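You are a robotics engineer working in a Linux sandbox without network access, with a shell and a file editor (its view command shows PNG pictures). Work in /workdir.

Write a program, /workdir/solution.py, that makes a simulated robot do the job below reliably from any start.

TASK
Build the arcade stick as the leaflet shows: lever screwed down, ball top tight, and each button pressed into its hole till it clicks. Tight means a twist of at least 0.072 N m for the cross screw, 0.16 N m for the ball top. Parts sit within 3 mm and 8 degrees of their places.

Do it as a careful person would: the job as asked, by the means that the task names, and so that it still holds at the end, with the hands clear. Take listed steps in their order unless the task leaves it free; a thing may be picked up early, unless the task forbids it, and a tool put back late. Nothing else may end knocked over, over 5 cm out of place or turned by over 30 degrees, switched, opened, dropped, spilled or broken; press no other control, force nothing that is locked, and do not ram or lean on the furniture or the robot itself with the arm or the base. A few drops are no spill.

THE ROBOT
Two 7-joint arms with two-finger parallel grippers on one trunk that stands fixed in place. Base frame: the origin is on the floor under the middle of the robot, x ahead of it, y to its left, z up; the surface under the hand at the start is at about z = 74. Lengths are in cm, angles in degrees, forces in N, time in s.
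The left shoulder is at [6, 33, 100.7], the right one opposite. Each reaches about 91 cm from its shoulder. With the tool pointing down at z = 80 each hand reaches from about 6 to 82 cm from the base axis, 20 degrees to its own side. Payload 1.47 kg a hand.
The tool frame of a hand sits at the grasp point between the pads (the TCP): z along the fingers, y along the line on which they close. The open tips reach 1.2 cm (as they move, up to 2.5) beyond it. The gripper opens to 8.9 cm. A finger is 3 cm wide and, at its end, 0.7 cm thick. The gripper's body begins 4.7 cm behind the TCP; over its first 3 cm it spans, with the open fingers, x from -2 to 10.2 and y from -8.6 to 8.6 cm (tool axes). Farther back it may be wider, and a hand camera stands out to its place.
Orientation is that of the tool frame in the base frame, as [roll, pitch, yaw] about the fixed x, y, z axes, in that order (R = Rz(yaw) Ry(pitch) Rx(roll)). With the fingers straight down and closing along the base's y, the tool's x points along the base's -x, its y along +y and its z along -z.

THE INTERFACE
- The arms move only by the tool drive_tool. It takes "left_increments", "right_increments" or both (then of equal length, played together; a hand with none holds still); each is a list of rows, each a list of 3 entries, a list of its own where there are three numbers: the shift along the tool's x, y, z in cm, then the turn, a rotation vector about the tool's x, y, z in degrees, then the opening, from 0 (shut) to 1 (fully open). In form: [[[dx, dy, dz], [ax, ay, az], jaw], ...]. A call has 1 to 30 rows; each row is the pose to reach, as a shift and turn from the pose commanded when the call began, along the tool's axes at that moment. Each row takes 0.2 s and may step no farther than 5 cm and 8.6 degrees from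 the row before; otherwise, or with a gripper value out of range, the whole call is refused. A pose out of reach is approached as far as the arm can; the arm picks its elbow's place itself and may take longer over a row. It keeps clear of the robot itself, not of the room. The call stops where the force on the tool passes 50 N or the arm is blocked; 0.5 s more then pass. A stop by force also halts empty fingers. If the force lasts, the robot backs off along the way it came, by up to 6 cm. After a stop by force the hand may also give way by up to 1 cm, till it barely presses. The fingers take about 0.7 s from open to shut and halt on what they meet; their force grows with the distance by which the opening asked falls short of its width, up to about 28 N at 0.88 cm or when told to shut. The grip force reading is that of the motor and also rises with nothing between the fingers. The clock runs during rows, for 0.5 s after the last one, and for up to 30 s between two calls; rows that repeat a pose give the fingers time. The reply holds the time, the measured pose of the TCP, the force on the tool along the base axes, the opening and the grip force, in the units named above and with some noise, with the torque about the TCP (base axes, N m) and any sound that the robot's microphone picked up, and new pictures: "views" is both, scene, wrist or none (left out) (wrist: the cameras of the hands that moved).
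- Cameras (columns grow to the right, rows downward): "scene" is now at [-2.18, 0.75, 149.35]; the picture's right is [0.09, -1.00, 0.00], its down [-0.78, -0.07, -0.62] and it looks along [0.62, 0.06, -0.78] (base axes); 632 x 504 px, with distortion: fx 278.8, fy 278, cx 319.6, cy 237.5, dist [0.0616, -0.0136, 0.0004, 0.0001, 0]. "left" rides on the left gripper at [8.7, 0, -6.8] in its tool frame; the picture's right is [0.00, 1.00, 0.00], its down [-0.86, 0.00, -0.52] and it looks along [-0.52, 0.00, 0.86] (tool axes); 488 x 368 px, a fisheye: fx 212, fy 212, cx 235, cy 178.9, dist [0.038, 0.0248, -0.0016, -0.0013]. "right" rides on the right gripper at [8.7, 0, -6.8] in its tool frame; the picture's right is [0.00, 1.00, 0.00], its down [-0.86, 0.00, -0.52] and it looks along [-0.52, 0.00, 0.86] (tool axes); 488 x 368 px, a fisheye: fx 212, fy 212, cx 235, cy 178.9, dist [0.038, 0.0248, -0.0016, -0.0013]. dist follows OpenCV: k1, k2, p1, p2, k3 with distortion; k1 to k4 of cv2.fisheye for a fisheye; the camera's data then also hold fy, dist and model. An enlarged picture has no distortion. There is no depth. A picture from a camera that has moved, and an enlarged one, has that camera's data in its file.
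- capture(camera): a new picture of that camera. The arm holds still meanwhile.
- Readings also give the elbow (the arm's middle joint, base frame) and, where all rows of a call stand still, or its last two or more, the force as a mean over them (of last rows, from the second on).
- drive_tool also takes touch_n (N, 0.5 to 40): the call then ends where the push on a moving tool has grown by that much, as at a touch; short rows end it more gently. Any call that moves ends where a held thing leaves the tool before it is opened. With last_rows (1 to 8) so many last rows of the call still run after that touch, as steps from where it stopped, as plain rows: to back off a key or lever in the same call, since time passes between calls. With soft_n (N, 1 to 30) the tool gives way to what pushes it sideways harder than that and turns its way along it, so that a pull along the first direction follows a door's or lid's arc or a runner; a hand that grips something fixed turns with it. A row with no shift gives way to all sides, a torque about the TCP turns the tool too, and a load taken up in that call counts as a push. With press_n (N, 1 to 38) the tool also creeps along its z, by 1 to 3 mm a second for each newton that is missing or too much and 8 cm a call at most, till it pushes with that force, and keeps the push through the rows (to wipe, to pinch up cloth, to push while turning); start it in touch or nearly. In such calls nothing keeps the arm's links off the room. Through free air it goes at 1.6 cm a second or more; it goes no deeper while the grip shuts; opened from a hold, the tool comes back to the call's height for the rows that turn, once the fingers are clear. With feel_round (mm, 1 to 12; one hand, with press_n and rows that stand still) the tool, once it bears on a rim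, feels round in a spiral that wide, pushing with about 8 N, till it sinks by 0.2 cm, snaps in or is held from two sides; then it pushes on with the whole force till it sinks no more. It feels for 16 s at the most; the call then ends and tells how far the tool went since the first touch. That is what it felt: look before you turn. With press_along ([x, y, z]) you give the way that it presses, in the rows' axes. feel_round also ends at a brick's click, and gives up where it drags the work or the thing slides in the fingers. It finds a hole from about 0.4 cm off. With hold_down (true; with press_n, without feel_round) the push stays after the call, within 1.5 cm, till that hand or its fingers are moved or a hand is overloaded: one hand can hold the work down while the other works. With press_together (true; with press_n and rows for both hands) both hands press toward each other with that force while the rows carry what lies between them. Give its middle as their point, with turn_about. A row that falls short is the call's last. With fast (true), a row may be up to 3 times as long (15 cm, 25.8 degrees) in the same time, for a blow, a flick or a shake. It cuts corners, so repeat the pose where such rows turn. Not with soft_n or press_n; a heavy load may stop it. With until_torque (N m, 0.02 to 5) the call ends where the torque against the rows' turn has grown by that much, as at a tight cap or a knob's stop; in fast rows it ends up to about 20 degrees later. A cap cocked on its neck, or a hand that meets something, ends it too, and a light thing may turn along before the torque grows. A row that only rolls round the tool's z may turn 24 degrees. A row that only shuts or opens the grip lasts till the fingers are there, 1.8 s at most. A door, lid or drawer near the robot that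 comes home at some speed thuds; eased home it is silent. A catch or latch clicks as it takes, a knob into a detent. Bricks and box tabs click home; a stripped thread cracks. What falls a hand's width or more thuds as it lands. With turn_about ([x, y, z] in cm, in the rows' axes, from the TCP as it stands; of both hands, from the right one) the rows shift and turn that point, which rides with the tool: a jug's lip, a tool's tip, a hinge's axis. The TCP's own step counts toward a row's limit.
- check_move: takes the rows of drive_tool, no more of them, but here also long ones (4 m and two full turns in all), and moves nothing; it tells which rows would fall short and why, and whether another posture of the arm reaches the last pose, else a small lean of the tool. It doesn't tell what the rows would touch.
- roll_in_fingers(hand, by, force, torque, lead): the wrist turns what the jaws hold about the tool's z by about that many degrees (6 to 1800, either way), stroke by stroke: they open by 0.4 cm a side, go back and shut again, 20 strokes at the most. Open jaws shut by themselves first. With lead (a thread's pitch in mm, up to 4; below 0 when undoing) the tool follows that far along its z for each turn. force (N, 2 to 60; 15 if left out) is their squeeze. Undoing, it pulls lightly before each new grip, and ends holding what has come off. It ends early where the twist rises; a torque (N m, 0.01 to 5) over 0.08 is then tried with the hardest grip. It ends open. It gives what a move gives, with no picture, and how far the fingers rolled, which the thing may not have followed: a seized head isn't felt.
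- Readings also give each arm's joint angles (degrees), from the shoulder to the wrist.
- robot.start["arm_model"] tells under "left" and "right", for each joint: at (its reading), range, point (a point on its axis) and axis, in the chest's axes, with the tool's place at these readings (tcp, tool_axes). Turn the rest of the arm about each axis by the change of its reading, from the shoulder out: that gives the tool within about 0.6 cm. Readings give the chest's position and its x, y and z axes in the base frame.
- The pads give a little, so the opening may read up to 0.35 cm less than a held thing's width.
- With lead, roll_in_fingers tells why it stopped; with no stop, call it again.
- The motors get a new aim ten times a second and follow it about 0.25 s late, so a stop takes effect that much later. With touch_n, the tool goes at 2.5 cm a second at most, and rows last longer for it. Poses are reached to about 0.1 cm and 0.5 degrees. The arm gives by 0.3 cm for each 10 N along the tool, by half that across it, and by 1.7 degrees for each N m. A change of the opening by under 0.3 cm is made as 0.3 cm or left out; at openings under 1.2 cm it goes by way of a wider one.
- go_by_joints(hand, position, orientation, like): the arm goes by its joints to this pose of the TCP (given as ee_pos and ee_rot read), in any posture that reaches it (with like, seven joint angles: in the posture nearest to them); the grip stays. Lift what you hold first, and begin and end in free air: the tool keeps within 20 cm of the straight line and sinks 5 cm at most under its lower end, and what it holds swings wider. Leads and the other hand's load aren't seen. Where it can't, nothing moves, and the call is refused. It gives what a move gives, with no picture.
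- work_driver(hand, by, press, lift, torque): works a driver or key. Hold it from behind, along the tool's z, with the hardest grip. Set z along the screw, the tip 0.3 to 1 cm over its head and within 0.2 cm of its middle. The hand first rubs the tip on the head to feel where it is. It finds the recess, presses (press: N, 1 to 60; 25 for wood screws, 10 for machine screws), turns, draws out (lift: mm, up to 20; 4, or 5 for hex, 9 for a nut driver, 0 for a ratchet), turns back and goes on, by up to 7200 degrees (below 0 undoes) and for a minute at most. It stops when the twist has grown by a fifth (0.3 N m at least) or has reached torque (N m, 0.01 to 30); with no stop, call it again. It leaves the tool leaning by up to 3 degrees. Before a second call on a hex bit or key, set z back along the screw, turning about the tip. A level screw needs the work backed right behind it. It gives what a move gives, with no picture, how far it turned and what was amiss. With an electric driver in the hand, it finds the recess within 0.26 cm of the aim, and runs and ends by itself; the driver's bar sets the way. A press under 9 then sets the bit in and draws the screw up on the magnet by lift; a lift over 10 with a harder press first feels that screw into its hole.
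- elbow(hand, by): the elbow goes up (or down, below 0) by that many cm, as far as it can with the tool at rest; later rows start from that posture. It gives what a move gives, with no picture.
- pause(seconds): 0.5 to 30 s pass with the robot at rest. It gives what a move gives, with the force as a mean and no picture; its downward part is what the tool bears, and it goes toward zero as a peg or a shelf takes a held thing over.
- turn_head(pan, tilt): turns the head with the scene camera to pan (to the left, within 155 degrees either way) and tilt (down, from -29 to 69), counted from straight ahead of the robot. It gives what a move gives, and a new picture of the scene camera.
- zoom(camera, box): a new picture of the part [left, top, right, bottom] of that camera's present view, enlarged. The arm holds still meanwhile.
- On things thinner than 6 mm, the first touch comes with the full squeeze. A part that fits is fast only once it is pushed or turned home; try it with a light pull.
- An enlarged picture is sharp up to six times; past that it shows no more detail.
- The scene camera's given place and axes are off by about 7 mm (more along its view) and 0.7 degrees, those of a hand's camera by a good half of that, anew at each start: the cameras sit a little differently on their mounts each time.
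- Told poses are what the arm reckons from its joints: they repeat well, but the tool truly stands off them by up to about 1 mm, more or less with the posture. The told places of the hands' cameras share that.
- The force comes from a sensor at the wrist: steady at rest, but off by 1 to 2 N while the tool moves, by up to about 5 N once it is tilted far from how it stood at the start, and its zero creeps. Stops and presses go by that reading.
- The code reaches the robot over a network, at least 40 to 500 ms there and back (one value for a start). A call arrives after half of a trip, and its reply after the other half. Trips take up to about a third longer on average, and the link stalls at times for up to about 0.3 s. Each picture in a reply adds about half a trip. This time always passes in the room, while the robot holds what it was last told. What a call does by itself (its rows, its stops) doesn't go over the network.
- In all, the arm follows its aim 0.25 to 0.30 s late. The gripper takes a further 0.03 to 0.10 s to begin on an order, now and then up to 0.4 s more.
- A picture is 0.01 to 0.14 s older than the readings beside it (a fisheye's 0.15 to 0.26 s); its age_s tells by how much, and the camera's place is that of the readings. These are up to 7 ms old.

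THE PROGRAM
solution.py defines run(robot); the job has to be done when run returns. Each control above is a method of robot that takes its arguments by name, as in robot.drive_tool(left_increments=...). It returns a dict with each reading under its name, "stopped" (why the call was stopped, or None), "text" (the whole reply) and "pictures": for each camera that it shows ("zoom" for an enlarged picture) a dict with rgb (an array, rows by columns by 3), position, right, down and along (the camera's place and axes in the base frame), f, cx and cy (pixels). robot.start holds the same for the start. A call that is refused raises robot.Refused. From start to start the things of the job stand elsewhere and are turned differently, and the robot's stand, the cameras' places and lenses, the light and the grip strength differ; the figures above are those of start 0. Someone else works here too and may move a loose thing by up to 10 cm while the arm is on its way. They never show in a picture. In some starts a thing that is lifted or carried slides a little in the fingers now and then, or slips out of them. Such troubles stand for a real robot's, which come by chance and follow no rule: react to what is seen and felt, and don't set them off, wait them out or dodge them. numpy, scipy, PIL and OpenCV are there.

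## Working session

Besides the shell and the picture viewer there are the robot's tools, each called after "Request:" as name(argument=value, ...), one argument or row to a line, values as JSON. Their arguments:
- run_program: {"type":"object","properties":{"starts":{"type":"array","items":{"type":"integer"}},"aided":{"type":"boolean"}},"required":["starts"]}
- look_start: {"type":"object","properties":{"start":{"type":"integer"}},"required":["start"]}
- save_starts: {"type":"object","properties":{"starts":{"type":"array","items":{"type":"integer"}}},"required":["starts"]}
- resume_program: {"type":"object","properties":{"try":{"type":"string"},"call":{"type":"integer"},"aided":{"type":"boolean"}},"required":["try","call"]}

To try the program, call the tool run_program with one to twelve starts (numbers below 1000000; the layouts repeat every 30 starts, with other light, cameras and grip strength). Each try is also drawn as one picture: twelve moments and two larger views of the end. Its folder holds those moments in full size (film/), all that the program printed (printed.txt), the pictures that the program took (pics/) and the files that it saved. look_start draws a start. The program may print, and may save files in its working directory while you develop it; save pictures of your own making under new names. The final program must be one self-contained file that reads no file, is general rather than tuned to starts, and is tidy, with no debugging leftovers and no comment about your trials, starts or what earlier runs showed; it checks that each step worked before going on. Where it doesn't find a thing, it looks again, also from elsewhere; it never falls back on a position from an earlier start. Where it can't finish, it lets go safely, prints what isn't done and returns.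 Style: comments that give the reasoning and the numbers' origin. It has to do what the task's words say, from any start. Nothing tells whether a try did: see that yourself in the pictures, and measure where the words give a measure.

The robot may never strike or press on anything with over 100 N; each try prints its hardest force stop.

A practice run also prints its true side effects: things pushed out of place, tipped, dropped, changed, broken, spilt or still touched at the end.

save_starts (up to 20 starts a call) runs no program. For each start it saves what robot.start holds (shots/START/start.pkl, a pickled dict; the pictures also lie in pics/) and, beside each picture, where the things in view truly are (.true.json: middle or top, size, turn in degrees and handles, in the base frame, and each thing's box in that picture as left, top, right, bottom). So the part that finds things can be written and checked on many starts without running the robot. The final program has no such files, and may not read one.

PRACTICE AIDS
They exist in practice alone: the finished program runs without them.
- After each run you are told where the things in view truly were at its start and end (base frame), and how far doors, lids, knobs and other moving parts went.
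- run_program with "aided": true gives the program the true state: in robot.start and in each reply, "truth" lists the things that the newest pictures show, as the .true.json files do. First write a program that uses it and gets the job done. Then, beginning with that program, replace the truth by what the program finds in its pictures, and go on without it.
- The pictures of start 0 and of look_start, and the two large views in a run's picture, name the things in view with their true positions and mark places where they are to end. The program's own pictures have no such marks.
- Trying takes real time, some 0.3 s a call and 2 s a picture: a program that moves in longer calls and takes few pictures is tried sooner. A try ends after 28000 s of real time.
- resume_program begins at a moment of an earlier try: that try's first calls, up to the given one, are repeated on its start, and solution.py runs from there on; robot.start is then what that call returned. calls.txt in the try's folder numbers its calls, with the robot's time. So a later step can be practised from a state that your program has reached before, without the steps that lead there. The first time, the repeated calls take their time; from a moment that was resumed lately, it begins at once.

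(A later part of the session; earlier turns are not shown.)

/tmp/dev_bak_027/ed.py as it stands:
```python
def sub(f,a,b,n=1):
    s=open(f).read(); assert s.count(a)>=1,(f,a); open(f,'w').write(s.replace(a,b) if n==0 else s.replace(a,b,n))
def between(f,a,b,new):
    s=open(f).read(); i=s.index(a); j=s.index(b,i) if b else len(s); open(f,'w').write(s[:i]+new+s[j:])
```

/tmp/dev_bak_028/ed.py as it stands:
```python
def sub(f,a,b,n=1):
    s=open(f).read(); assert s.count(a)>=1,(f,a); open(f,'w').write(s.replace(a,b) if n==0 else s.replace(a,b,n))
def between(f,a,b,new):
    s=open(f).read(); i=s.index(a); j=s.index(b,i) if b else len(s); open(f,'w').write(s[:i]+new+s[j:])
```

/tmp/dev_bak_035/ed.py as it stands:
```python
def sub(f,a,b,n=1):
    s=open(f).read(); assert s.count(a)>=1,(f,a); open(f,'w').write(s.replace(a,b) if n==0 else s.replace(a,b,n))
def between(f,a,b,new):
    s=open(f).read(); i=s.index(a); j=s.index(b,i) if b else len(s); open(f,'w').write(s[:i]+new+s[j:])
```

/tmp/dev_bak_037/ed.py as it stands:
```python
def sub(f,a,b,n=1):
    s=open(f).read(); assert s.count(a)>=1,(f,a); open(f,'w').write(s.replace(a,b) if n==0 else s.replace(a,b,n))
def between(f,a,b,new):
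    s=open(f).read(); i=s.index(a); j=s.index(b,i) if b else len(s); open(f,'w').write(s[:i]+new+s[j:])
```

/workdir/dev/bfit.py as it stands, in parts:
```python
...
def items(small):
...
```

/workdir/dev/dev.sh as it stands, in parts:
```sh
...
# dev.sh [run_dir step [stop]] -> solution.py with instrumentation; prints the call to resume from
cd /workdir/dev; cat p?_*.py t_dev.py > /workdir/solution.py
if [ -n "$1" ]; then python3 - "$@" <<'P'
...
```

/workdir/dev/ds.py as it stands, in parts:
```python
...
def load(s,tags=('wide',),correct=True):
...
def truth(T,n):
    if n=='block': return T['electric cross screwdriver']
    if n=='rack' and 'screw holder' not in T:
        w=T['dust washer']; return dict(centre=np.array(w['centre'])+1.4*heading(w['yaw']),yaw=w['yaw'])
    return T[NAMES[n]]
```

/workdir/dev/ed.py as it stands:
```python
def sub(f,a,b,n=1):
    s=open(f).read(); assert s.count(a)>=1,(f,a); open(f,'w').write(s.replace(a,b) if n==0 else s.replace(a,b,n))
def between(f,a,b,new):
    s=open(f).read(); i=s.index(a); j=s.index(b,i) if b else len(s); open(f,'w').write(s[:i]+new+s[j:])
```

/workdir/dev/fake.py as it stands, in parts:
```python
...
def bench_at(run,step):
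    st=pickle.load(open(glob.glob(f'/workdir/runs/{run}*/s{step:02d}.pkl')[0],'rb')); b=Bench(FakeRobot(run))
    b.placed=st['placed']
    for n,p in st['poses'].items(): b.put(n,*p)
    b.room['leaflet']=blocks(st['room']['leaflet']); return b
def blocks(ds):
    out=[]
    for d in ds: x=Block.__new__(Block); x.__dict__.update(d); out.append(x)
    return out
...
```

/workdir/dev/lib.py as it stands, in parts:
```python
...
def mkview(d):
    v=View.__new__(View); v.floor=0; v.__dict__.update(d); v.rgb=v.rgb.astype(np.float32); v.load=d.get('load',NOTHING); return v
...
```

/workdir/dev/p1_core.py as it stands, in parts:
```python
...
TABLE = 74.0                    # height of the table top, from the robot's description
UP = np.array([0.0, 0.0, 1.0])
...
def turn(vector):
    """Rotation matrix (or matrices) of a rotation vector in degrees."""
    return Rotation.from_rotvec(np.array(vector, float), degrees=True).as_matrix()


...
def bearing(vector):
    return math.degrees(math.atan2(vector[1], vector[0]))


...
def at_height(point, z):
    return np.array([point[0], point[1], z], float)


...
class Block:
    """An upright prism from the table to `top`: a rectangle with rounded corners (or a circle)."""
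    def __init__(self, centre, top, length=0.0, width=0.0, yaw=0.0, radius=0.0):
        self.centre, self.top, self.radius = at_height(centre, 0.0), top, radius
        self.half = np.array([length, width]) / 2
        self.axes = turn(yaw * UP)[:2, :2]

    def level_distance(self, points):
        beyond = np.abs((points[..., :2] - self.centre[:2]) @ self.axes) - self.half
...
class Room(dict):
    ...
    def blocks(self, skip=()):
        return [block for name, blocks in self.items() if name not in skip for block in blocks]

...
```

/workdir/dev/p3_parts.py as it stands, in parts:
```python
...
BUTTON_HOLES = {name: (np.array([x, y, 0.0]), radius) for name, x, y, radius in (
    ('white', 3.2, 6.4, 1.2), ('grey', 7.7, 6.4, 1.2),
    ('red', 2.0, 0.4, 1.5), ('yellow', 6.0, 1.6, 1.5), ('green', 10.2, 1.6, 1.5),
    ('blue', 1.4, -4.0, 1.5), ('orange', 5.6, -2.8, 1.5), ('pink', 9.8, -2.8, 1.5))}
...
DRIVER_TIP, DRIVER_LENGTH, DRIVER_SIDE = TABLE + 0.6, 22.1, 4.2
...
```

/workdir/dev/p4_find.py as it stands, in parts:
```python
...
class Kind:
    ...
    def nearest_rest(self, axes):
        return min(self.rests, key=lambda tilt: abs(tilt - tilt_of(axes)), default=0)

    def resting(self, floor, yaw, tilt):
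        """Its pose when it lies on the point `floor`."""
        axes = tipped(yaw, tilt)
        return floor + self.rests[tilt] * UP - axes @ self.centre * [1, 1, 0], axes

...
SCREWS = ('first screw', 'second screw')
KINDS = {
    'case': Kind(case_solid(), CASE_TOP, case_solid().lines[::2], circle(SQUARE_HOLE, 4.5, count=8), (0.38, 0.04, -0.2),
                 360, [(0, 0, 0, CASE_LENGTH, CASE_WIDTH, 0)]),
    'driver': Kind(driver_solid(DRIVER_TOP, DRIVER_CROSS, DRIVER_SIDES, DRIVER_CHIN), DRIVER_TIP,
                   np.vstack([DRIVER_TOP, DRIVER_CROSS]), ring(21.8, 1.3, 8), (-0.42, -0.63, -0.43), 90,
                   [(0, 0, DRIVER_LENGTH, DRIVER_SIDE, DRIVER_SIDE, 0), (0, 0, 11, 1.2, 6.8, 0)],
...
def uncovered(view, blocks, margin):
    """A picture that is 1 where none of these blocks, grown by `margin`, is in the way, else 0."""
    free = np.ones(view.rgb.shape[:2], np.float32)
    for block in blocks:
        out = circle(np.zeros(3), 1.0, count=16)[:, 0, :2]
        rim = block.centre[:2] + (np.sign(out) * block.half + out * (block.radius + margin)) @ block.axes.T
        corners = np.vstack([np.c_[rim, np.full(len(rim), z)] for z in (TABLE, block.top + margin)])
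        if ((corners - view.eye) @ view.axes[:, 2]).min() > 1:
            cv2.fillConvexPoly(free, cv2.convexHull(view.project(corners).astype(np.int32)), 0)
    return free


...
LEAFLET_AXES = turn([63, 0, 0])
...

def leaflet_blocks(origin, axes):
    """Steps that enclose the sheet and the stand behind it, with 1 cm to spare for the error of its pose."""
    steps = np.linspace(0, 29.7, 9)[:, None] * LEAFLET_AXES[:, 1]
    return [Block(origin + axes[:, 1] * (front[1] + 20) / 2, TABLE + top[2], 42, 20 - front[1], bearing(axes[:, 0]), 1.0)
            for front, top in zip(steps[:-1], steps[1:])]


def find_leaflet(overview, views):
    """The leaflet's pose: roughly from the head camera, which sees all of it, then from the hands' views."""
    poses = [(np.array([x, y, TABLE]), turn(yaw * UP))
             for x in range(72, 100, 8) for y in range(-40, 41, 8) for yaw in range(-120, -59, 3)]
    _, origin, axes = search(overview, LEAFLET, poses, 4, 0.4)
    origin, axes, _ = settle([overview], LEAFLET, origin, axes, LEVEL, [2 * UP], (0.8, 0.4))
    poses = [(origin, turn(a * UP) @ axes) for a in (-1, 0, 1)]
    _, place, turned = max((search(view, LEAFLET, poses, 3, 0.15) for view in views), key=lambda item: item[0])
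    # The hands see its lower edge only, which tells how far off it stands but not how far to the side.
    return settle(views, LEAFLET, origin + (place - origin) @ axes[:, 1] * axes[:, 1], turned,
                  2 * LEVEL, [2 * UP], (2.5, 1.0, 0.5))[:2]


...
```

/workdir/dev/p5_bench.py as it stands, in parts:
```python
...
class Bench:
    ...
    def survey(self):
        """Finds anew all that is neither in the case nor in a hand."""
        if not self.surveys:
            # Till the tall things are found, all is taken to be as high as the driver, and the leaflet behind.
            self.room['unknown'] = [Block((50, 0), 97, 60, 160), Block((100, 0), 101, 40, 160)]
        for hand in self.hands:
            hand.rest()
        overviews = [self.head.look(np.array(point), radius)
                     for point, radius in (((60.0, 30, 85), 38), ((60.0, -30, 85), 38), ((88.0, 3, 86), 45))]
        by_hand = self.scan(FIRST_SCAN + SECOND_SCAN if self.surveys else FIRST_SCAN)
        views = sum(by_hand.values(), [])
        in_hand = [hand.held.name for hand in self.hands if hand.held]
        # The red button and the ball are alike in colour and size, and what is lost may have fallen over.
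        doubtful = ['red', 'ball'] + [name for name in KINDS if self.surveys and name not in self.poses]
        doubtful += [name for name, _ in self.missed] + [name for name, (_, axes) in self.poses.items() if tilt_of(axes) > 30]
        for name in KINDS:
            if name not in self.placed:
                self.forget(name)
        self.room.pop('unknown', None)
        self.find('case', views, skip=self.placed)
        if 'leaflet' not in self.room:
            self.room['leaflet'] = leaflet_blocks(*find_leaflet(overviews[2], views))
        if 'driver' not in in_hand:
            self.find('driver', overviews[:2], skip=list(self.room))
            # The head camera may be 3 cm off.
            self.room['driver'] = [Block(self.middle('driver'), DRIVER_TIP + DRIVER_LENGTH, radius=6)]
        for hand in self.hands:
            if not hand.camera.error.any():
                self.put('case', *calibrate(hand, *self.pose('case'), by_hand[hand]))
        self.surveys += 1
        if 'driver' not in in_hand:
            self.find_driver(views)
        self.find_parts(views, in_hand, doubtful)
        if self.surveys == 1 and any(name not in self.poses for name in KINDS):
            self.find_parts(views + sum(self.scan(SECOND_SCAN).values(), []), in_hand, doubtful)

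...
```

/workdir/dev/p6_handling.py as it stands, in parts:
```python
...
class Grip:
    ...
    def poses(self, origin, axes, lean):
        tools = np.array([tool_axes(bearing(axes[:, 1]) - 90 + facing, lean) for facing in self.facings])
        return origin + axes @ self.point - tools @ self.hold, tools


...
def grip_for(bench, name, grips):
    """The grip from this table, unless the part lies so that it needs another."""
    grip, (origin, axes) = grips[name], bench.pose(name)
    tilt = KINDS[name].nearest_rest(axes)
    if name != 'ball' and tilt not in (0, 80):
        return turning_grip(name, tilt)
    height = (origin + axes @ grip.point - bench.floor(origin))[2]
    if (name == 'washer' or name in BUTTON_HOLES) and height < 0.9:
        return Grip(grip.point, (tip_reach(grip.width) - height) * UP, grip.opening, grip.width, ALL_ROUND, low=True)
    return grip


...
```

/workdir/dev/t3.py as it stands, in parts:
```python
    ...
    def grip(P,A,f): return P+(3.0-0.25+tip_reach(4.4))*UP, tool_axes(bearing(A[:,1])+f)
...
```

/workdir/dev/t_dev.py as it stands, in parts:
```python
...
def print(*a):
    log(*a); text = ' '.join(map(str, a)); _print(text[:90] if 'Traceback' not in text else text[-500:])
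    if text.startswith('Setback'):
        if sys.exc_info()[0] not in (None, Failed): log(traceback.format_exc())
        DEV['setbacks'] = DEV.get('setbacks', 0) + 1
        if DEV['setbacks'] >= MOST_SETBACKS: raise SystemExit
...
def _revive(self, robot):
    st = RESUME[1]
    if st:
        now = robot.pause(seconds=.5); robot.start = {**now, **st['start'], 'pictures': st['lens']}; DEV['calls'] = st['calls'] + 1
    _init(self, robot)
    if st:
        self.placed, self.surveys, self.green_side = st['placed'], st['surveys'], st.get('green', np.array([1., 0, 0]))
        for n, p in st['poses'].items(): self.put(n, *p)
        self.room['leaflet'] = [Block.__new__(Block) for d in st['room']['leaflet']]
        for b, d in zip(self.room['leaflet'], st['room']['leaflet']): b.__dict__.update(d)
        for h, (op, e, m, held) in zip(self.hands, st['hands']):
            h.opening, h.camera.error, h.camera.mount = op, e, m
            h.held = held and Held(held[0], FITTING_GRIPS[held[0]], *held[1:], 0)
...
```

```bash
cd /workdir/dev; python3 - <<'E'
from ed import *
between('p4_find.py', "def leaflet_blocks(", "def find_leaflet(", '''class LeafletBlock(Block):
    """The room that the leaflet takes: its front leans back, and its stand reaches 20 behind the lower edge."""

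    def __init__(self, origin, axes, margin):
        self.slope = LEAFLET_AXES[1:, 1]
        super().__init__(origin + 10 * axes[:, 1], TABLE + 29.7 * self.slope[1], 42, 20, bearing(axes[:, 0]), margin)
        self.lean = 29.7 * self.slope[0] * axes[:2, 1]

    def distance(self, points):
        along, behind = np.moveaxis((points[..., :2] - self.centre[:2]) @ self.axes, -1, 0)
        ahead = (points[..., 2] - TABLE) * self.slope[0] - (behind + self.half[1]) * self.slope[1]
        return np.maximum(super().distance(points),
                          np.hypot(np.maximum(ahead, 0), np.maximum(np.abs(along) - self.half[0], 0)) - self.radius)


''')
sub('p1_core.py', "        self.axes = turn(yaw * UP)[:2, :2]\n", "        self.axes = turn(yaw * UP)[:2, :2]\n        self.lean = np.zeros(2)     # how far its top is shifted from its foot\n")
sub('p4_find.py', "corners = np.vstack([np.c_[rim, np.full(len(rim), z)] for z in (TABLE, block.top + margin)])",
    "corners = np.vstack([np.c_[rim, np.full(len(rim), TABLE)], np.c_[rim + block.lean, np.full(len(rim), block.top + margin)]])")
sub('p5_bench.py', """        if 'leaflet' not in self.room:
            self.room['leaflet'] = leaflet_blocks(*find_leaflet(overviews[2], views))
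""", """        if not self.surveys:        # the hands' cameras may still be off by 1.5 cm at that distance
            self.room['leaflet'] = [LeafletBlock(*find_leaflet(overviews[2], views), 1.5)]
""")
sub('p5_bench.py', """        self.surveys += 1
""", """        if not self.surveys:
            self.room['leaflet'] = [LeafletBlock(*find_leaflet(overviews[2], views), 0.4)]
        self.surveys += 1
""")
sub('p6_handling.py', """    tilt = KINDS[name].nearest_rest(axes)
    if name in BUTTON_HOLES and tilt == 0: """, """    tilt = KINDS[name].nearest_rest(axes)
    if grip.low:        # the fingertips stand on what it lies on, at whatever height the arm reckons that
        origin = origin + (hand.position - grip.poses(origin, axes, lean)[0][k]) * UP
    if name in BUTTON_HOLES and tilt == 0: """)
sub('t_dev.py', """        self.room['leaflet'] = [Block.__new__(Block) for d in st['room']['leaflet']]
        for b, d in zip(self.room['leaflet'], st['room']['leaflet']): b.__dict__.update(d)
""", """        d = st['room']['leaflet'][0]; A = turn(bearing(d['axes'][:, 0]) * UP)
        self.room['leaflet'] = [LeafletBlock(at_height(d['centre'] - 10 * A[:, 1], TABLE), A, 0.4)]
""")
sub('fake.py', "b.room['leaflet']=blocks(st['room']['leaflet']); return b", "d=st['room']['leaflet'][0]; A=turn(bearing(d['axes'][:,0])*UP); b.room['leaflet']=[LeafletBlock(at_height(d['centre']-10*A[:,1],TABLE),A,.4)]; return b")
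sub('fake.py', "x.__dict__.update(d)", "x.lean=np.zeros(2); x.__dict__.update(d)")
E
cat > mkworlds.py <<'E'
from fake import *
import ds
W={}; LT=pickle.load(open('leaflets.pkl','rb'))
for s in ds.STARTS:
    D,T,SC,ERR=pickle.load(open(glob.glob(f'/workdir/runs/02[34]_start{s}/data.pkl')[0],'rb'))
    if 'arcade stick leaflet' in T: LT.setdefault(s%30,T['arcade stick leaflet'])
    P={}
    for n in ds.NAMES:
        x=ds.truth(T,n); P[n]=at_height(x['centre'],KINDS[n].z),turn(x['yaw']*UP)
    x=T['electric cross screwdriver']; P['driver']=at_height(x['centre'],DRIVER_TIP),turn(x['yaw']*UP)
    sc=list(SC.values()) if isinstance(SC,dict) else SC
    if s==30: print(sc)
    for n,x in zip(SCREWS,sc): P[n]=KINDS[n].resting(at_height(x['centre'],TABLE),x['yaw'],80)
    W[s%30]=P
for f in sorted(glob.glob('/workdir/runs/0[23]*/s01.pkl')):
    st=pickle.load(open(f,'rb')); k=int(f.split('start')[1].split('/')[0])%30
    if len(st['poses'])==len(KINDS) and not st['placed']: W[k]=st['poses']
for k,P in W.items():
    x=LT[k]; A=turn(x['yaw']*UP); P['leaflet']=at_height(x['centre'],TABLE)-9.4*A[:,1],A
print(len(W),{k:len(P) for k,P in W.items() if len(P)!=len(KINDS)+1})
pickle.dump(W,open('worlds.pkl','wb'))
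E
python3 mkworlds.py
```

```text
[{'name': 'cross screw', 'centre': [49.5, 22.0, 74.3], 'size': [0.9, 0.9, 1.8], 'yaw': 135.0, 'tilt': 80, 'foot_top_z': [73.6, 75.1]}, {'name': 'cross screw', 'centre': [74.9, 9.6, 74.3], 'size': [0.9, 0.9, 1.8], 'yaw': -36.0, 'tilt': 80, 'foot_top_z': [73.6, 75.1]}]Traceback (most recent call last):
  File "/workdir/dev/mkworlds.py", line 19, in <module>
    x=LT[k]; A=turn(x['yaw']*UP); P['leaflet']=at_height(x['centre'],TABLE)-9.4*A[:,1],A
      ~~^^^
KeyError: 17
```

```bash
cd /workdir/dev; python3 - <<'E'
from ed import *
sub('mkworlds.py', "    if s==30: print(sc)\n", "")
sub('mkworlds.py', "x['yaw'],80)", "x['yaw']+180,80)")
sub('mkworlds.py', "    W[s%30]=P\n", """    W[s%30]=P
    if s%30 not in LT:
        vs=[mkview(d) for t,h,d in D if not h]; o,A=find_leaflet(vs[-1],ds.load(s)[0]); LT[s%30]=dict(centre=o+9.4*A[:,1],yaw=bearing(A[:,0])); print(s,[t for t,h,d in D if not h],LT[s%30])
""")
E
python3 mkworlds.py
```

```text
47 ['scene', 'leaflet'] {'centre': array([100.343,   9.649,  74.   ]), 'yaw': -87.48626524681843}
30 {}
```

```bash
cd /workdir/dev && wc -l p?_*.py && cat p1_core.py
```

```text
   468 p1_core.py
   325 p2_view.py
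   150 p3_parts.py
   279 p4_find.py
   368 p5_bench.py
   326 p6_handling.py
   378 p7_steps.py
  2294 total
"""Builds the arcade stick: lever, two screws, dust washer, ball top, eight buttons.

Lengths are in cm and angles in degrees, in the robot's base frame, unless said otherwise.
"""
import contextlib
import itertools
import math

import cv2
import numpy as np
from scipy import ndimage
from scipy.spatial.transform import Rotation

TABLE = 74.0                    # height of the table top, from the robot's description
UP = np.array([0.0, 0.0, 1.0])
LEVEL = np.eye(3)[:2]           # the two level directions
FULL_OPEN = 8.88                # the opening that the gripper reads when told 1


class Failed(Exception):
    """A step did not work out; the text says which and how."""


# ---------------------------------------------------------------- geometry

def turn(vector):
    """Rotation matrix (or matrices) of a rotation vector in degrees."""
    return Rotation.from_rotvec(np.array(vector, float), degrees=True).as_matrix()


def turn_of(matrix):
    """Rotation vector, in degrees, of a rotation matrix (or matrices)."""
    return Rotation.from_matrix(matrix).as_rotvec(degrees=True)


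def heading(angle):
    """Level unit vector at this angle from the base's x."""
    return np.array([math.cos(math.radians(angle)), math.sin(math.radians(angle)), 0.0])


def bearing(vector):
    return math.degrees(math.atan2(vector[1], vector[0]))


def unit(vector):
    return vector / (np.linalg.norm(vector, axis=-1, keepdims=True) + 1e-12)


def level_gap(a, b):
    return math.hypot(a[0] - b[0], a[1] - b[1])


def at_height(point, z):
    return np.array([point[0], point[1], z], float)


def tilt_of(axes):
    return math.degrees(math.acos(np.clip(axes[2, 2], -1, 1)))


def wrap(angle, period=360.0):
    return (angle + period / 2) % period - period / 2


def tool_axes(facing, lean=0.0):
    """Axes of a tool that points down with its camera toward `facing`.

    `lean` swings the fingertips toward `facing`, about the line on which the fingers close, so the
    pads stay upright and can still take an upright round thing.
    """
    return turn(facing * UP) @ np.diag([1.0, -1.0, -1.0]) @ turn([0, lean, 0])


def tip_reach(width):
    """How far the fingertips lie beyond the TCP; measured by touching the table at these openings."""
    return float(np.interp(width, [0, 0.8, 2.2, 3.6, 5.3, 7.0, 8.9], [2.47, 2.52, 2.54, 2.49, 2.25, 1.87, 1.25]))


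# ---------------------------------------------------------------- the room, as far as the arms must avoid it

class Block:
    """An upright prism from the table to `top`: a rectangle with rounded corners (or a circle)."""

    def __init__(self, centre, top, length=0.0, width=0.0, yaw=0.0, radius=0.0):
        self.centre, self.top, self.radius = at_height(centre, 0.0), top, radius
        self.half = np.array([length, width]) / 2
        self.axes = turn(yaw * UP)[:2, :2]
        self.lean = np.zeros(2)     # how far its top is shifted from its foot

    def level_distance(self, points):
        beyond = np.abs((points[..., :2] - self.centre[:2]) @ self.axes) - self.half
        outside = np.hypot(np.maximum(beyond[..., 0], 0), np.maximum(beyond[..., 1], 0))
        return outside + np.minimum(beyond.max(-1), 0) - self.radius

    def distance(self, points):
        aside, above = self.level_distance(points), points[..., 2] - self.top
        return np.hypot(np.maximum(aside, 0), np.maximum(above, 0)) + np.minimum(np.maximum(aside, above), 0)


class Room(dict):
    """The blocks that stand for each known thing, by the thing's name."""

    def blocks(self, skip=()):
        return [block for name, blocks in self.items() if name not in skip for block in blocks]

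    def distance(self, points, skip=()):
        """Distance of each point from the nearest thing that isn't in `skip`."""
        flat = points.reshape(-1, 3)
        least = np.full(len(flat), 99.0)
        for block in self.blocks(skip):
            near = flat[:, 2] < block.top + 10      # 10 cm exceeds any sphere's radius with its margin
            least[near] = np.minimum(least[near], block.distance(flat[near]))
        return least.reshape(points.shape[:-1])


# ---------------------------------------------------------------- the arm

# Spheres round the links, matched to the arm's outline in head camera pictures: the joint that
# carries the sphere (from 0), its place from the shoulder with all joints at zero (y outward), its
# radius. The radii include 1 cm for what that match may have missed.
ARM_SPHERES = np.array([
    (2, 0, 0, 12, 7), (2, 0, 0, 20, 7), (2, 3, -1, 27, 7), (3, 5.25, -1, 29.3, 7), (3, 5.25, 7, 29.3, 7),
    (3, 0, 8, 34, 6.5), (3, -2.5, 4, 39, 6.5), (3, -2.5, 0, 45, 6), (4, -2.5, 0, 51, 6), (4, -2.5, 5, 57, 6),
    (4, -2.5, 5, 63.5, 6.8), (5, -2.5, -1, 63.5, 6), (5, -10.1, 0, 63.5, 6), (5, -10.1, 0, 70, 5.2)])


def hand_spheres(width):
    """Spheres (x, y, z, radius in the tool frame) round a hand whose fingers stand `width` apart."""
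    tip = tip_reach(width)
    spheres = [(0, -3, -6.9, 2.4), (0, 0, -6.9, 2.4), (0, 3, -6.9, 2.4),       # body
               (0, -2, -11, 3.5), (0, 2, -11, 3.5), (0, 0, -15, 4.2),
               (9.2, 0, -7.2, 2.4), (6.3, 0, -10.5, 1.2)]                       # camera and its stalk
    for side in (-1, 1):
        pad = width / 2
        spheres += [(-3.8, side * 1.5, z, 2.1) for z in (-9.4, -12)]            # counterweight
        spheres += [(x, side * (pad + 0.35), tip - back, 0.37)
                    for x in (-1.15, -0.4, 0.4, 1.15) for back in (0.37, 1.2)]
        spheres += [(x, side * (pad + 0.5), tip - back, 0.7) for x in (-0.8, 0.8) for back in (2.2, 3.6)]
        spheres += [(0, side * (pad + 0.7), tip - 1.5, 0.6), (0, side * (pad + 0.8), tip - 5.4, 1.5),
                    (0, side * (pad + 2.9), tip - 7.2, 1.5)]                    # rib and knuckles
    return np.array(spheres)


class Arm:
    """Kinematics of one arm, from the model that the robot gives. Works on many postures at once."""

    def __init__(self, model, chest):
        self.low, self.high = np.array(model['range']).T
        axes, shift, points, directions = np.eye(3), np.zeros(3), [], []
        for point, axis, reading in zip(model['point'], model['axis'], model['at']):
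            point, axis = np.array(point), unit(np.array(axis))
            points.append(axes @ point + shift + chest)
            directions.append(axes @ axis)
            back = turn(-reading * axis)
            shift, axes = shift + axes @ (point - back @ point), axes @ back
        self.points, self.directions = np.array(points), np.array(directions)
        self.tcp = axes @ model['tcp'] + shift + chest
        self.tool = Rotation.from_matrix(axes @ np.array(model['tool_axes']).T).as_matrix()
        self.shoulder = self.points[0]
        self.side = np.sign(self.shoulder[1])       # the arms mirror each other
        self.cross = np.array([np.cross(np.eye(3), axis) for axis in self.directions])

    def links(self, joints):
        angles = np.radians(np.atleast_2d(joints))[:, :, None, None]
        steps = np.eye(3) + np.sin(angles) * self.cross + (1 - np.cos(angles)) * (self.cross @ self.cross)
        axes, shifts = np.empty_like(steps), np.empty(steps.shape[:3])
        rotation, shift = np.broadcast_to(np.eye(3), steps[:, 0].shape), 0.0
        for j, point in enumerate(self.points):
            shift = shift + (rotation @ (point - steps[:, j] @ point)[..., None])[..., 0]
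            rotation = rotation @ steps[:, j]
            axes[:, j], shifts[:, j] = rotation, shift
        return axes, shifts

    def solve(self, joints, position, axes, rounds):
        """Least joint motion to these tool poses, which is how the robot itself follows rows.

        Returns the postures and how far each falls short (a radian counts as 20 cm).
        """
        joints = np.array(np.atleast_2d(joints), float)
        for done in range(rounds + 1):
            rotations, shifts = self.links(joints)
            tcp = rotations[:, 6] @ self.tcp + shifts[:, 6]
            now = rotations[:, 6] @ self.tool
            error = np.hstack([position - tcp, 20 * np.radians(turn_of(axes @ now.transpose(0, 2, 1)))])
            if done == rounds:
                return joints, np.linalg.norm(error, axis=1)
            spin = np.einsum('njab,jb->nja', rotations, self.directions)
            pivot = np.einsum('njab,jb->nja', rotations, self.points) + shifts
            jacobian = np.concatenate([np.cross(spin, tcp[:, None] - pivot), 20 * spin], 2)
            damping = 0.5 + np.minimum((error ** 2).sum(1), 20)[:, None, None]      # or it overshoots near a straight joint
            pull = np.linalg.solve(jacobian.transpose(0, 2, 1) @ jacobian + damping * np.eye(6), error[..., None])
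            step = np.degrees(jacobian @ pull)[..., 0]
            step *= np.minimum(1, 15 / (np.abs(step).max(1, keepdims=True) + 1e-9))
            joints = np.clip(joints + step, self.low, self.high)

    def polar(self, position, axes, last_joint=0.0):
        """A pose as (azimuth, radius, height, tilt about two level axes, yaw), seen from the shoulder.

        The yaw is the camera's side, from straight outward; it is unwound so as to match the last
        joint, which is at its ends when the camera faces the shoulder.
        """
        azimuth = bearing(position - self.shoulder)
        local = turn(-azimuth * UP) @ axes
        swing = np.cross(-UP, local[:, 2])
        tilt = unit(swing) * math.degrees(math.atan2(np.linalg.norm(swing), -local[2, 2]))
        yaw, expected = bearing((turn(-tilt) @ local)[:, 0]), self.side * last_joint
        return np.array([azimuth, level_gap(position, self.shoulder), position[2], tilt[0], tilt[1],
                         expected + wrap(yaw - expected)])

    def poses(self, polar):
        """Positions and axes of an array of polar poses."""
        flat = polar.reshape(-1, 6)
        round_shoulder = turn(flat[:, :1] * UP)
        position = self.shoulder * [1, 1, 0] + round_shoulder[:, :, 0] * flat[:, 1:2] + flat[:, 2:3] * UP
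        axes = round_shoulder @ turn(np.c_[flat[:, 3:5], np.zeros(len(flat))]) @ turn(flat[:, 5:] * UP)
        shape = polar.shape[:-1]
        return position.reshape(*shape, 3), (axes @ tool_axes(0)).reshape(*shape, 3, 3)

    def upright_postures(self, position, axes):
        """Postures with the elbow up that reach these poses, and how far each falls short."""
        polar = np.array([self.polar(p, a) for p, a in zip(position, axes)])
        seed = np.tile([0.0, 15, 0, 95, 0, 70, 0], (len(polar), 1))
        seed[:, 0], seed[:, 6] = -self.side * polar[:, 0], self.side * polar[:, 5]
        return self.solve(seed, position, axes, 25)

    def strained(self, joints):
        """True where a joint is within 4 degrees of its end, or the arm nearly straight (J4 near 23) or folded."""
        return ((joints < self.low + 4) | (joints > self.high - 4)).any(-1) | (joints[..., 3] < 38) | (joints[..., 3] > 168)

    def spheres(self, joints, on_tool):
        """Centres and radii of the arm's spheres, followed by those of `on_tool`."""
        rotations, shifts = self.links(joints)
        link = np.r_[ARM_SPHERES[:, 0].astype(int), np.full(len(on_tool), 6)]
        at_zero = np.vstack([self.shoulder + ARM_SPHERES[:, 1:4] * [1, self.side, 1],
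                             self.tcp + on_tool[:, :3] @ self.tool.T])
        centres = np.einsum('nsab,sb->nsa', rotations[:, link], at_zero) + shifts[:, link]
        return centres, np.r_[ARM_SPHERES[:, 4], on_tool[:, 3]]


# ---------------------------------------------------------------- moving a hand

NOTHING = np.zeros((0, 4))
TRAVEL_MARGIN = 1.5     # room kept round the hand on its way; things are mapped to about 0.7 cm


class Hand:
    """One arm with its gripper: plans clear paths and drives them."""

    def __init__(self, robot, name, room):
        self.robot, self.name, self.room = robot, name, room
        self.arm = Arm(robot.start['arm_model'][name], np.array(robot.start['chest position']))
        self.opening = FULL_OPEN    # the opening last asked for
        self.held = None            # the Held part, if any
        self.left_at = {}           # where each part was when this hand ceased to hold it
        self.partner = None         # the other hand; only one works at a time
        self.heard = ''             # the sounds since this was last emptied
        self.read(robot.start)

    def read(self, reply):
        def value(key):
            return np.array(reply[f'{self.name}_{key}'], float)
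        self.reply, self.position, self.joints = reply, value('ee_pos'), value('joint angles')
        self.axes = Rotation.from_euler('xyz', value('ee_rot'), degrees=True).as_matrix()
        self.width, self.force = float(value('width')), value('force')
        self.heard += str(reply.get('heard') or '')
        return reply

    def to_base(self, point):
        return self.position + self.axes @ point

    def to_tool(self, point):
        return (point - self.position) @ self.axes

    def part_with(self):
        """Notes that the held part is gone, and returns its name."""
        held, self.held = self.held, None
        self.left_at[held.name] = held.pose(self)[0]
        return held.name

    # ---- driving

    def rows(self, positions, spins):
        """Rows through these positions. They count from the measured pose, so errors don't add up."""
        jaw = float(np.clip(self.opening / FULL_OPEN, 0, 1))
        return {self.name + '_increments': [[self.to_tool(p).tolist(), s.tolist(), jaw] for p, s in zip(positions, spins)]}

    def drive(self, positions, axes, **options):
        """Drives through the poses, 30 rows to a call. Returns why it stopped, or None."""
        for first in range(0, len(positions), 30):
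            rows = self.rows(positions[first:first + 30], turn_of(self.axes.T @ axes[first:first + 30]))
            try:
                reply = self.read(self.robot.drive_tool(**rows, **options))
            except self.robot.Refused as refusal:
                raise Failed(f'the {self.name} hand is not where it should be: {refusal}') from None
            stopped = reply['stopped'] or 'out of reach' in reply['text'] and 'a pose was out of reach'
            if stopped and self.held and 'left the tool' in stopped:
                raise Failed(f'the {self.part_with()} has slipped out of the fingers')
            if stopped:
                return stopped
        return None

    def reaches(self, positions, axes):
        """The robot's own word on a path, for it also knows where it would meet itself. It takes 30 long rows."""
        spins = turn_of(self.axes.T @ axes)
        for before, spin in zip(spins[:-1], spins[1:]):
            if np.linalg.norm(spin - before) > 180:     # past half a turn it has to be told to go on the same way
                spin -= 360 * unit(spin)
        picked = np.linspace(len(positions) - 1, 0, min(30, len(positions))).round().astype(int)[::-1]
        try:
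            return 'fall short' not in self.robot.check_move(**self.rows(positions[picked], spins[picked]))['text']
        except self.robot.Refused:
            return False

    def line(self, position, axes=None, step=2.0, about=np.zeros(3)):
        """Poses on the straight way from here; the tool point `about` goes straight while the tool turns."""
        axes = self.axes if axes is None else axes
        start, end, spin = self.to_base(about), position + axes @ about, turn_of(self.axes.T @ axes)
        count = max(1, math.ceil(np.linalg.norm(end - start) / step), math.ceil(np.linalg.norm(spin) / 7))
        share = np.arange(1, count + 1)[:, None] / count
        turned = self.axes @ turn(share * spin)
        return start + share * (end - start) - turned @ about, turned

    def move(self, position, axes=None, step=2.0, about=np.zeros(3), **options):
        return self.drive(*self.line(position, axes, step, about), **options)

    def lower(self, position, axes, slowly, touch_n):
        """Goes down to a pose, or till it touches. A stop comes 0.25 s late, so the last stretch is slow."""
        # The wrist may have come to lie either way round, so the links are checked as they really stand.
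        if np.min(self.clearances(self.arm.solve(self.joints, position, axes, 8)[0], NOTHING)) < -0.3:
            raise Failed(f'the {self.name} arm would come down on something')
        heights = np.arange(self.position[2] - position[2] - 0.5, slowly, -0.5)
        heights = np.r_[heights, np.arange(slowly, 0.01, -0.12), 0]
        return self.drive(position + np.outer(heights, UP), [axes] * len(heights), touch_n=touch_n)

    def shift(self, by, **options):
        return self.move(self.position + by, **options)

    def hold(self, rows=3, **options):
        return self.drive([self.position] * rows, [self.axes] * rows, **options)

    def set_opening(self, width):
        self.opening = width
        self.hold(4)
        return self.width

    # ---- planning

    def clearances(self, joints, on_tool, skip=()):
        """For each posture, how near the arm and the spheres on its tool come to the things, and to the table."""
        centres, radii = self.arm.spheres(joints, on_tool)
        body = np.linalg.norm((centres - self.partner.arm.shoulder)[..., :2], axis=2) - 10      # the other arm's upper part
        return (np.minimum(self.room.distance(centres, skip), body) - radii).min(1), (centres[..., 2] - TABLE - radii).min(1)

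    def rate(self, positions, axes, width, load=NOTHING, skip=()):
        """Clearance from the things at each pose with the elbow up; minus infinity where the pose can't be had."""
        joints, short = self.arm.upright_postures(positions, axes)
        things, table = self.clearances(joints, np.vstack([hand_spheres(width), load]), skip)
        return np.where((short < 0.05) & ~self.arm.strained(joints) & (table > 0.3), things, -np.inf)

    def rehearse(self, positions, axes):
        """Postures along several paths (path, pose, ...) from here, and which paths can be followed."""
        joints, along = np.tile(self.joints, (len(positions), 1)), []
        able = np.ones(len(positions), bool)
        for k in range(positions.shape[1]):
            joints, short = self.arm.solve(joints, positions[:, k], axes[:, k], 3)
            # Where the wrist is nearly straight it has far to turn, and the robot takes its time over that.
            able &= short < np.where(np.abs(joints[:, 5]) < 15, 1.5, 0.3)
            able &= ((joints > self.arm.low + 1) & (joints < self.arm.high - 1)).all(1)
            along.append(joints)
        return np.stack(along, 1), able & (short < 0.3) & ~self.arm.strained(joints)

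    def routes(self, goal):
        """Ways to a polar pose: straight, or up, round the shoulder and down, at several heights."""
        here = self.arm.polar(self.position, self.axes, self.joints[6])
        yield np.linspace(here, goal, 6)
        leaning = [math.hypot(*end[3:5]) > 18 for end in (here, goal)]
        for height, furthest, righted in itertools.product((84, 88, 93, 98, 104, 110), (80, 60, 48, 36), {False, *leaning}):
            if height < max(here[2], goal[2]) - 5 or 80 > furthest > max(here[1], goal[1]):
                continue
            corners = np.array([here, here, here, goal, goal, goal])
            corners[2:4, 2] = np.maximum(corners[2:4, 2], height)
            corners[2:4, 1] = np.minimum(corners[2:4, 1], furthest)
            # A hand that leans runs out of reach as it rises, or its wrist comes straight and flips over.
            corners[2:4, 3:5] *= not righted
            for end, inner, leans in zip((1, 4), (2, 3), leaning):
                # Leave and arrive straight up and down, for as long as the arm can.
                rise = 3 if leans and righted else 99 if corners[end, 1] < 62 else 5
                corners[end, 2] = min(corners[inner, 2], corners[end, 2] + rise)
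            yield corners

    @staticmethod
    def sample(corners):
        """Polar poses along the corners, no farther apart than one row may step."""
        poses = []
        for a, b in zip(corners[:-1], corners[1:]):
            change = np.abs(b - a)
            shift = math.hypot(math.radians(change[0]) * max(a[1], b[1]), change[1], change[2])
            spin = abs(b[0] - a[0] + b[5] - a[5]) + math.hypot(change[3], change[4])
            spin += change[0] * math.radians(max(math.hypot(a[3], a[4]), math.hypot(b[3], b[4])))
            count = math.ceil(max(shift / 3.5, spin / 7.5) - 1e-6)
            poses += [a + (b - a) * k / count for k in range(1, count + 1)]
        return np.array(poses or [corners[-1]])

    def plan(self, position, axes):
        """The shortest clear path to a pose, as positions and axes; None if there is none."""
        posture = self.arm.upright_postures(position[None], axes[None])[0][0]
        paths = sorted(map(self.sample, self.routes(self.arm.polar(position, axes, posture[6]))), key=len)
        longest = len(paths[-1])
        positions, turned = self.arm.poses(np.array([np.pad(p, ((0, longest - len(p)), (0, 0)), 'edge') for p in paths]))
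        joints, able = self.rehearse(positions, turned)
        on_tool = np.vstack([hand_spheres(self.width), self.held.spheres()]) if self.held else hand_spheres(self.opening)
        able &= self.clearances(joints[:, -1], NOTHING)[1] > 4.5       # most ways end 4 above the work
        flipped = np.abs(joints[:, -1, 4] - posture[4]) > 90
        for k in np.r_[np.flatnonzero(able & ~flipped), np.flatnonzero(able & flipped)]:
            count = len(paths[k])
            steps = np.vstack([self.joints, joints[k, :count]])
            halves = np.linspace(0, count, 2 * count + 1)
            postures = np.array([np.interp(halves, range(count + 1), angles) for angles in steps.T]).T
            clear = np.minimum(*self.clearances(postures, on_tool))
            # The full margin can't be had right at the ends, which lie close to the work.
            asked = np.minimum.reduce([np.full(len(halves), TRAVEL_MARGIN), clear[0] - 0.3 + 0.2 * halves,
                                       max(clear[-1], 0.2) - 0.1 + 0.2 * (count - halves)])
            if (clear >= asked).all() and self.reaches(positions[k, :count], turned[k, :count]):
                return positions[k, :count], turned[k, :count]
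        return None

    def travel(self, position, axes):
        """Goes to a pose by a clear path, if need be by way of the rest pose. False if there is no way."""
        if not self.partner.rest():
            raise Failed(f'the {self.partner.name} hand cannot get out of the way')
        path = self.plan(position, axes)
        if path is None and self.rest():
            path = self.plan(position, axes)
        if path is None:
            return False
        stopped = self.drive(*path)
        if stopped:
            raise Failed(f'the {self.name} hand did not get through: {stopped}')
        return True

    def go(self, position, axes):
        if not self.travel(position, axes):
            raise Failed(f'the {self.name} hand finds no clear way')

    def rest(self):
        """Goes high up beside the table's middle, out of the other arm's and the head camera's way.

        Rows let the elbow wander, so there it is set upright again.
        """
        position = self.arm.shoulder + 26 * heading(32 * self.arm.side)
        position[2] = 108
        axes = tool_axes(32 * self.arm.side)
        path = self.plan(position, axes) if np.linalg.norm(position - self.position) > 2 else ([], [])
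        if path is None:
            # With its wrist flipped the arm may not get there by rows, so it rises clear and goes on by its joints.
            here = self.arm.polar(self.position, self.axes)
            for corner in (here + [0, 0, 5, 0, 0, 0], [here[0], min(here[1], 55), 108, 0, 0, here[5]]):
                if self.move(*self.arm.poses(np.array(corner)), touch_n=5):
                    return False
        elif self.drive(*path):
            return False
        like = self.arm.upright_postures(position[None], axes[None])[0][0]
        if np.abs(like - self.joints).max() > 12 and self.position[2] > 103:
            with contextlib.suppress(self.robot.Refused):
                self.read(self.robot.go_by_joints(
                    hand=self.name, position=position.tolist(), like=like.tolist(),
                    orientation=Rotation.from_matrix(axes).as_euler('xyz', degrees=True).tolist()))
        return np.linalg.norm(position - self.position) < 2
```

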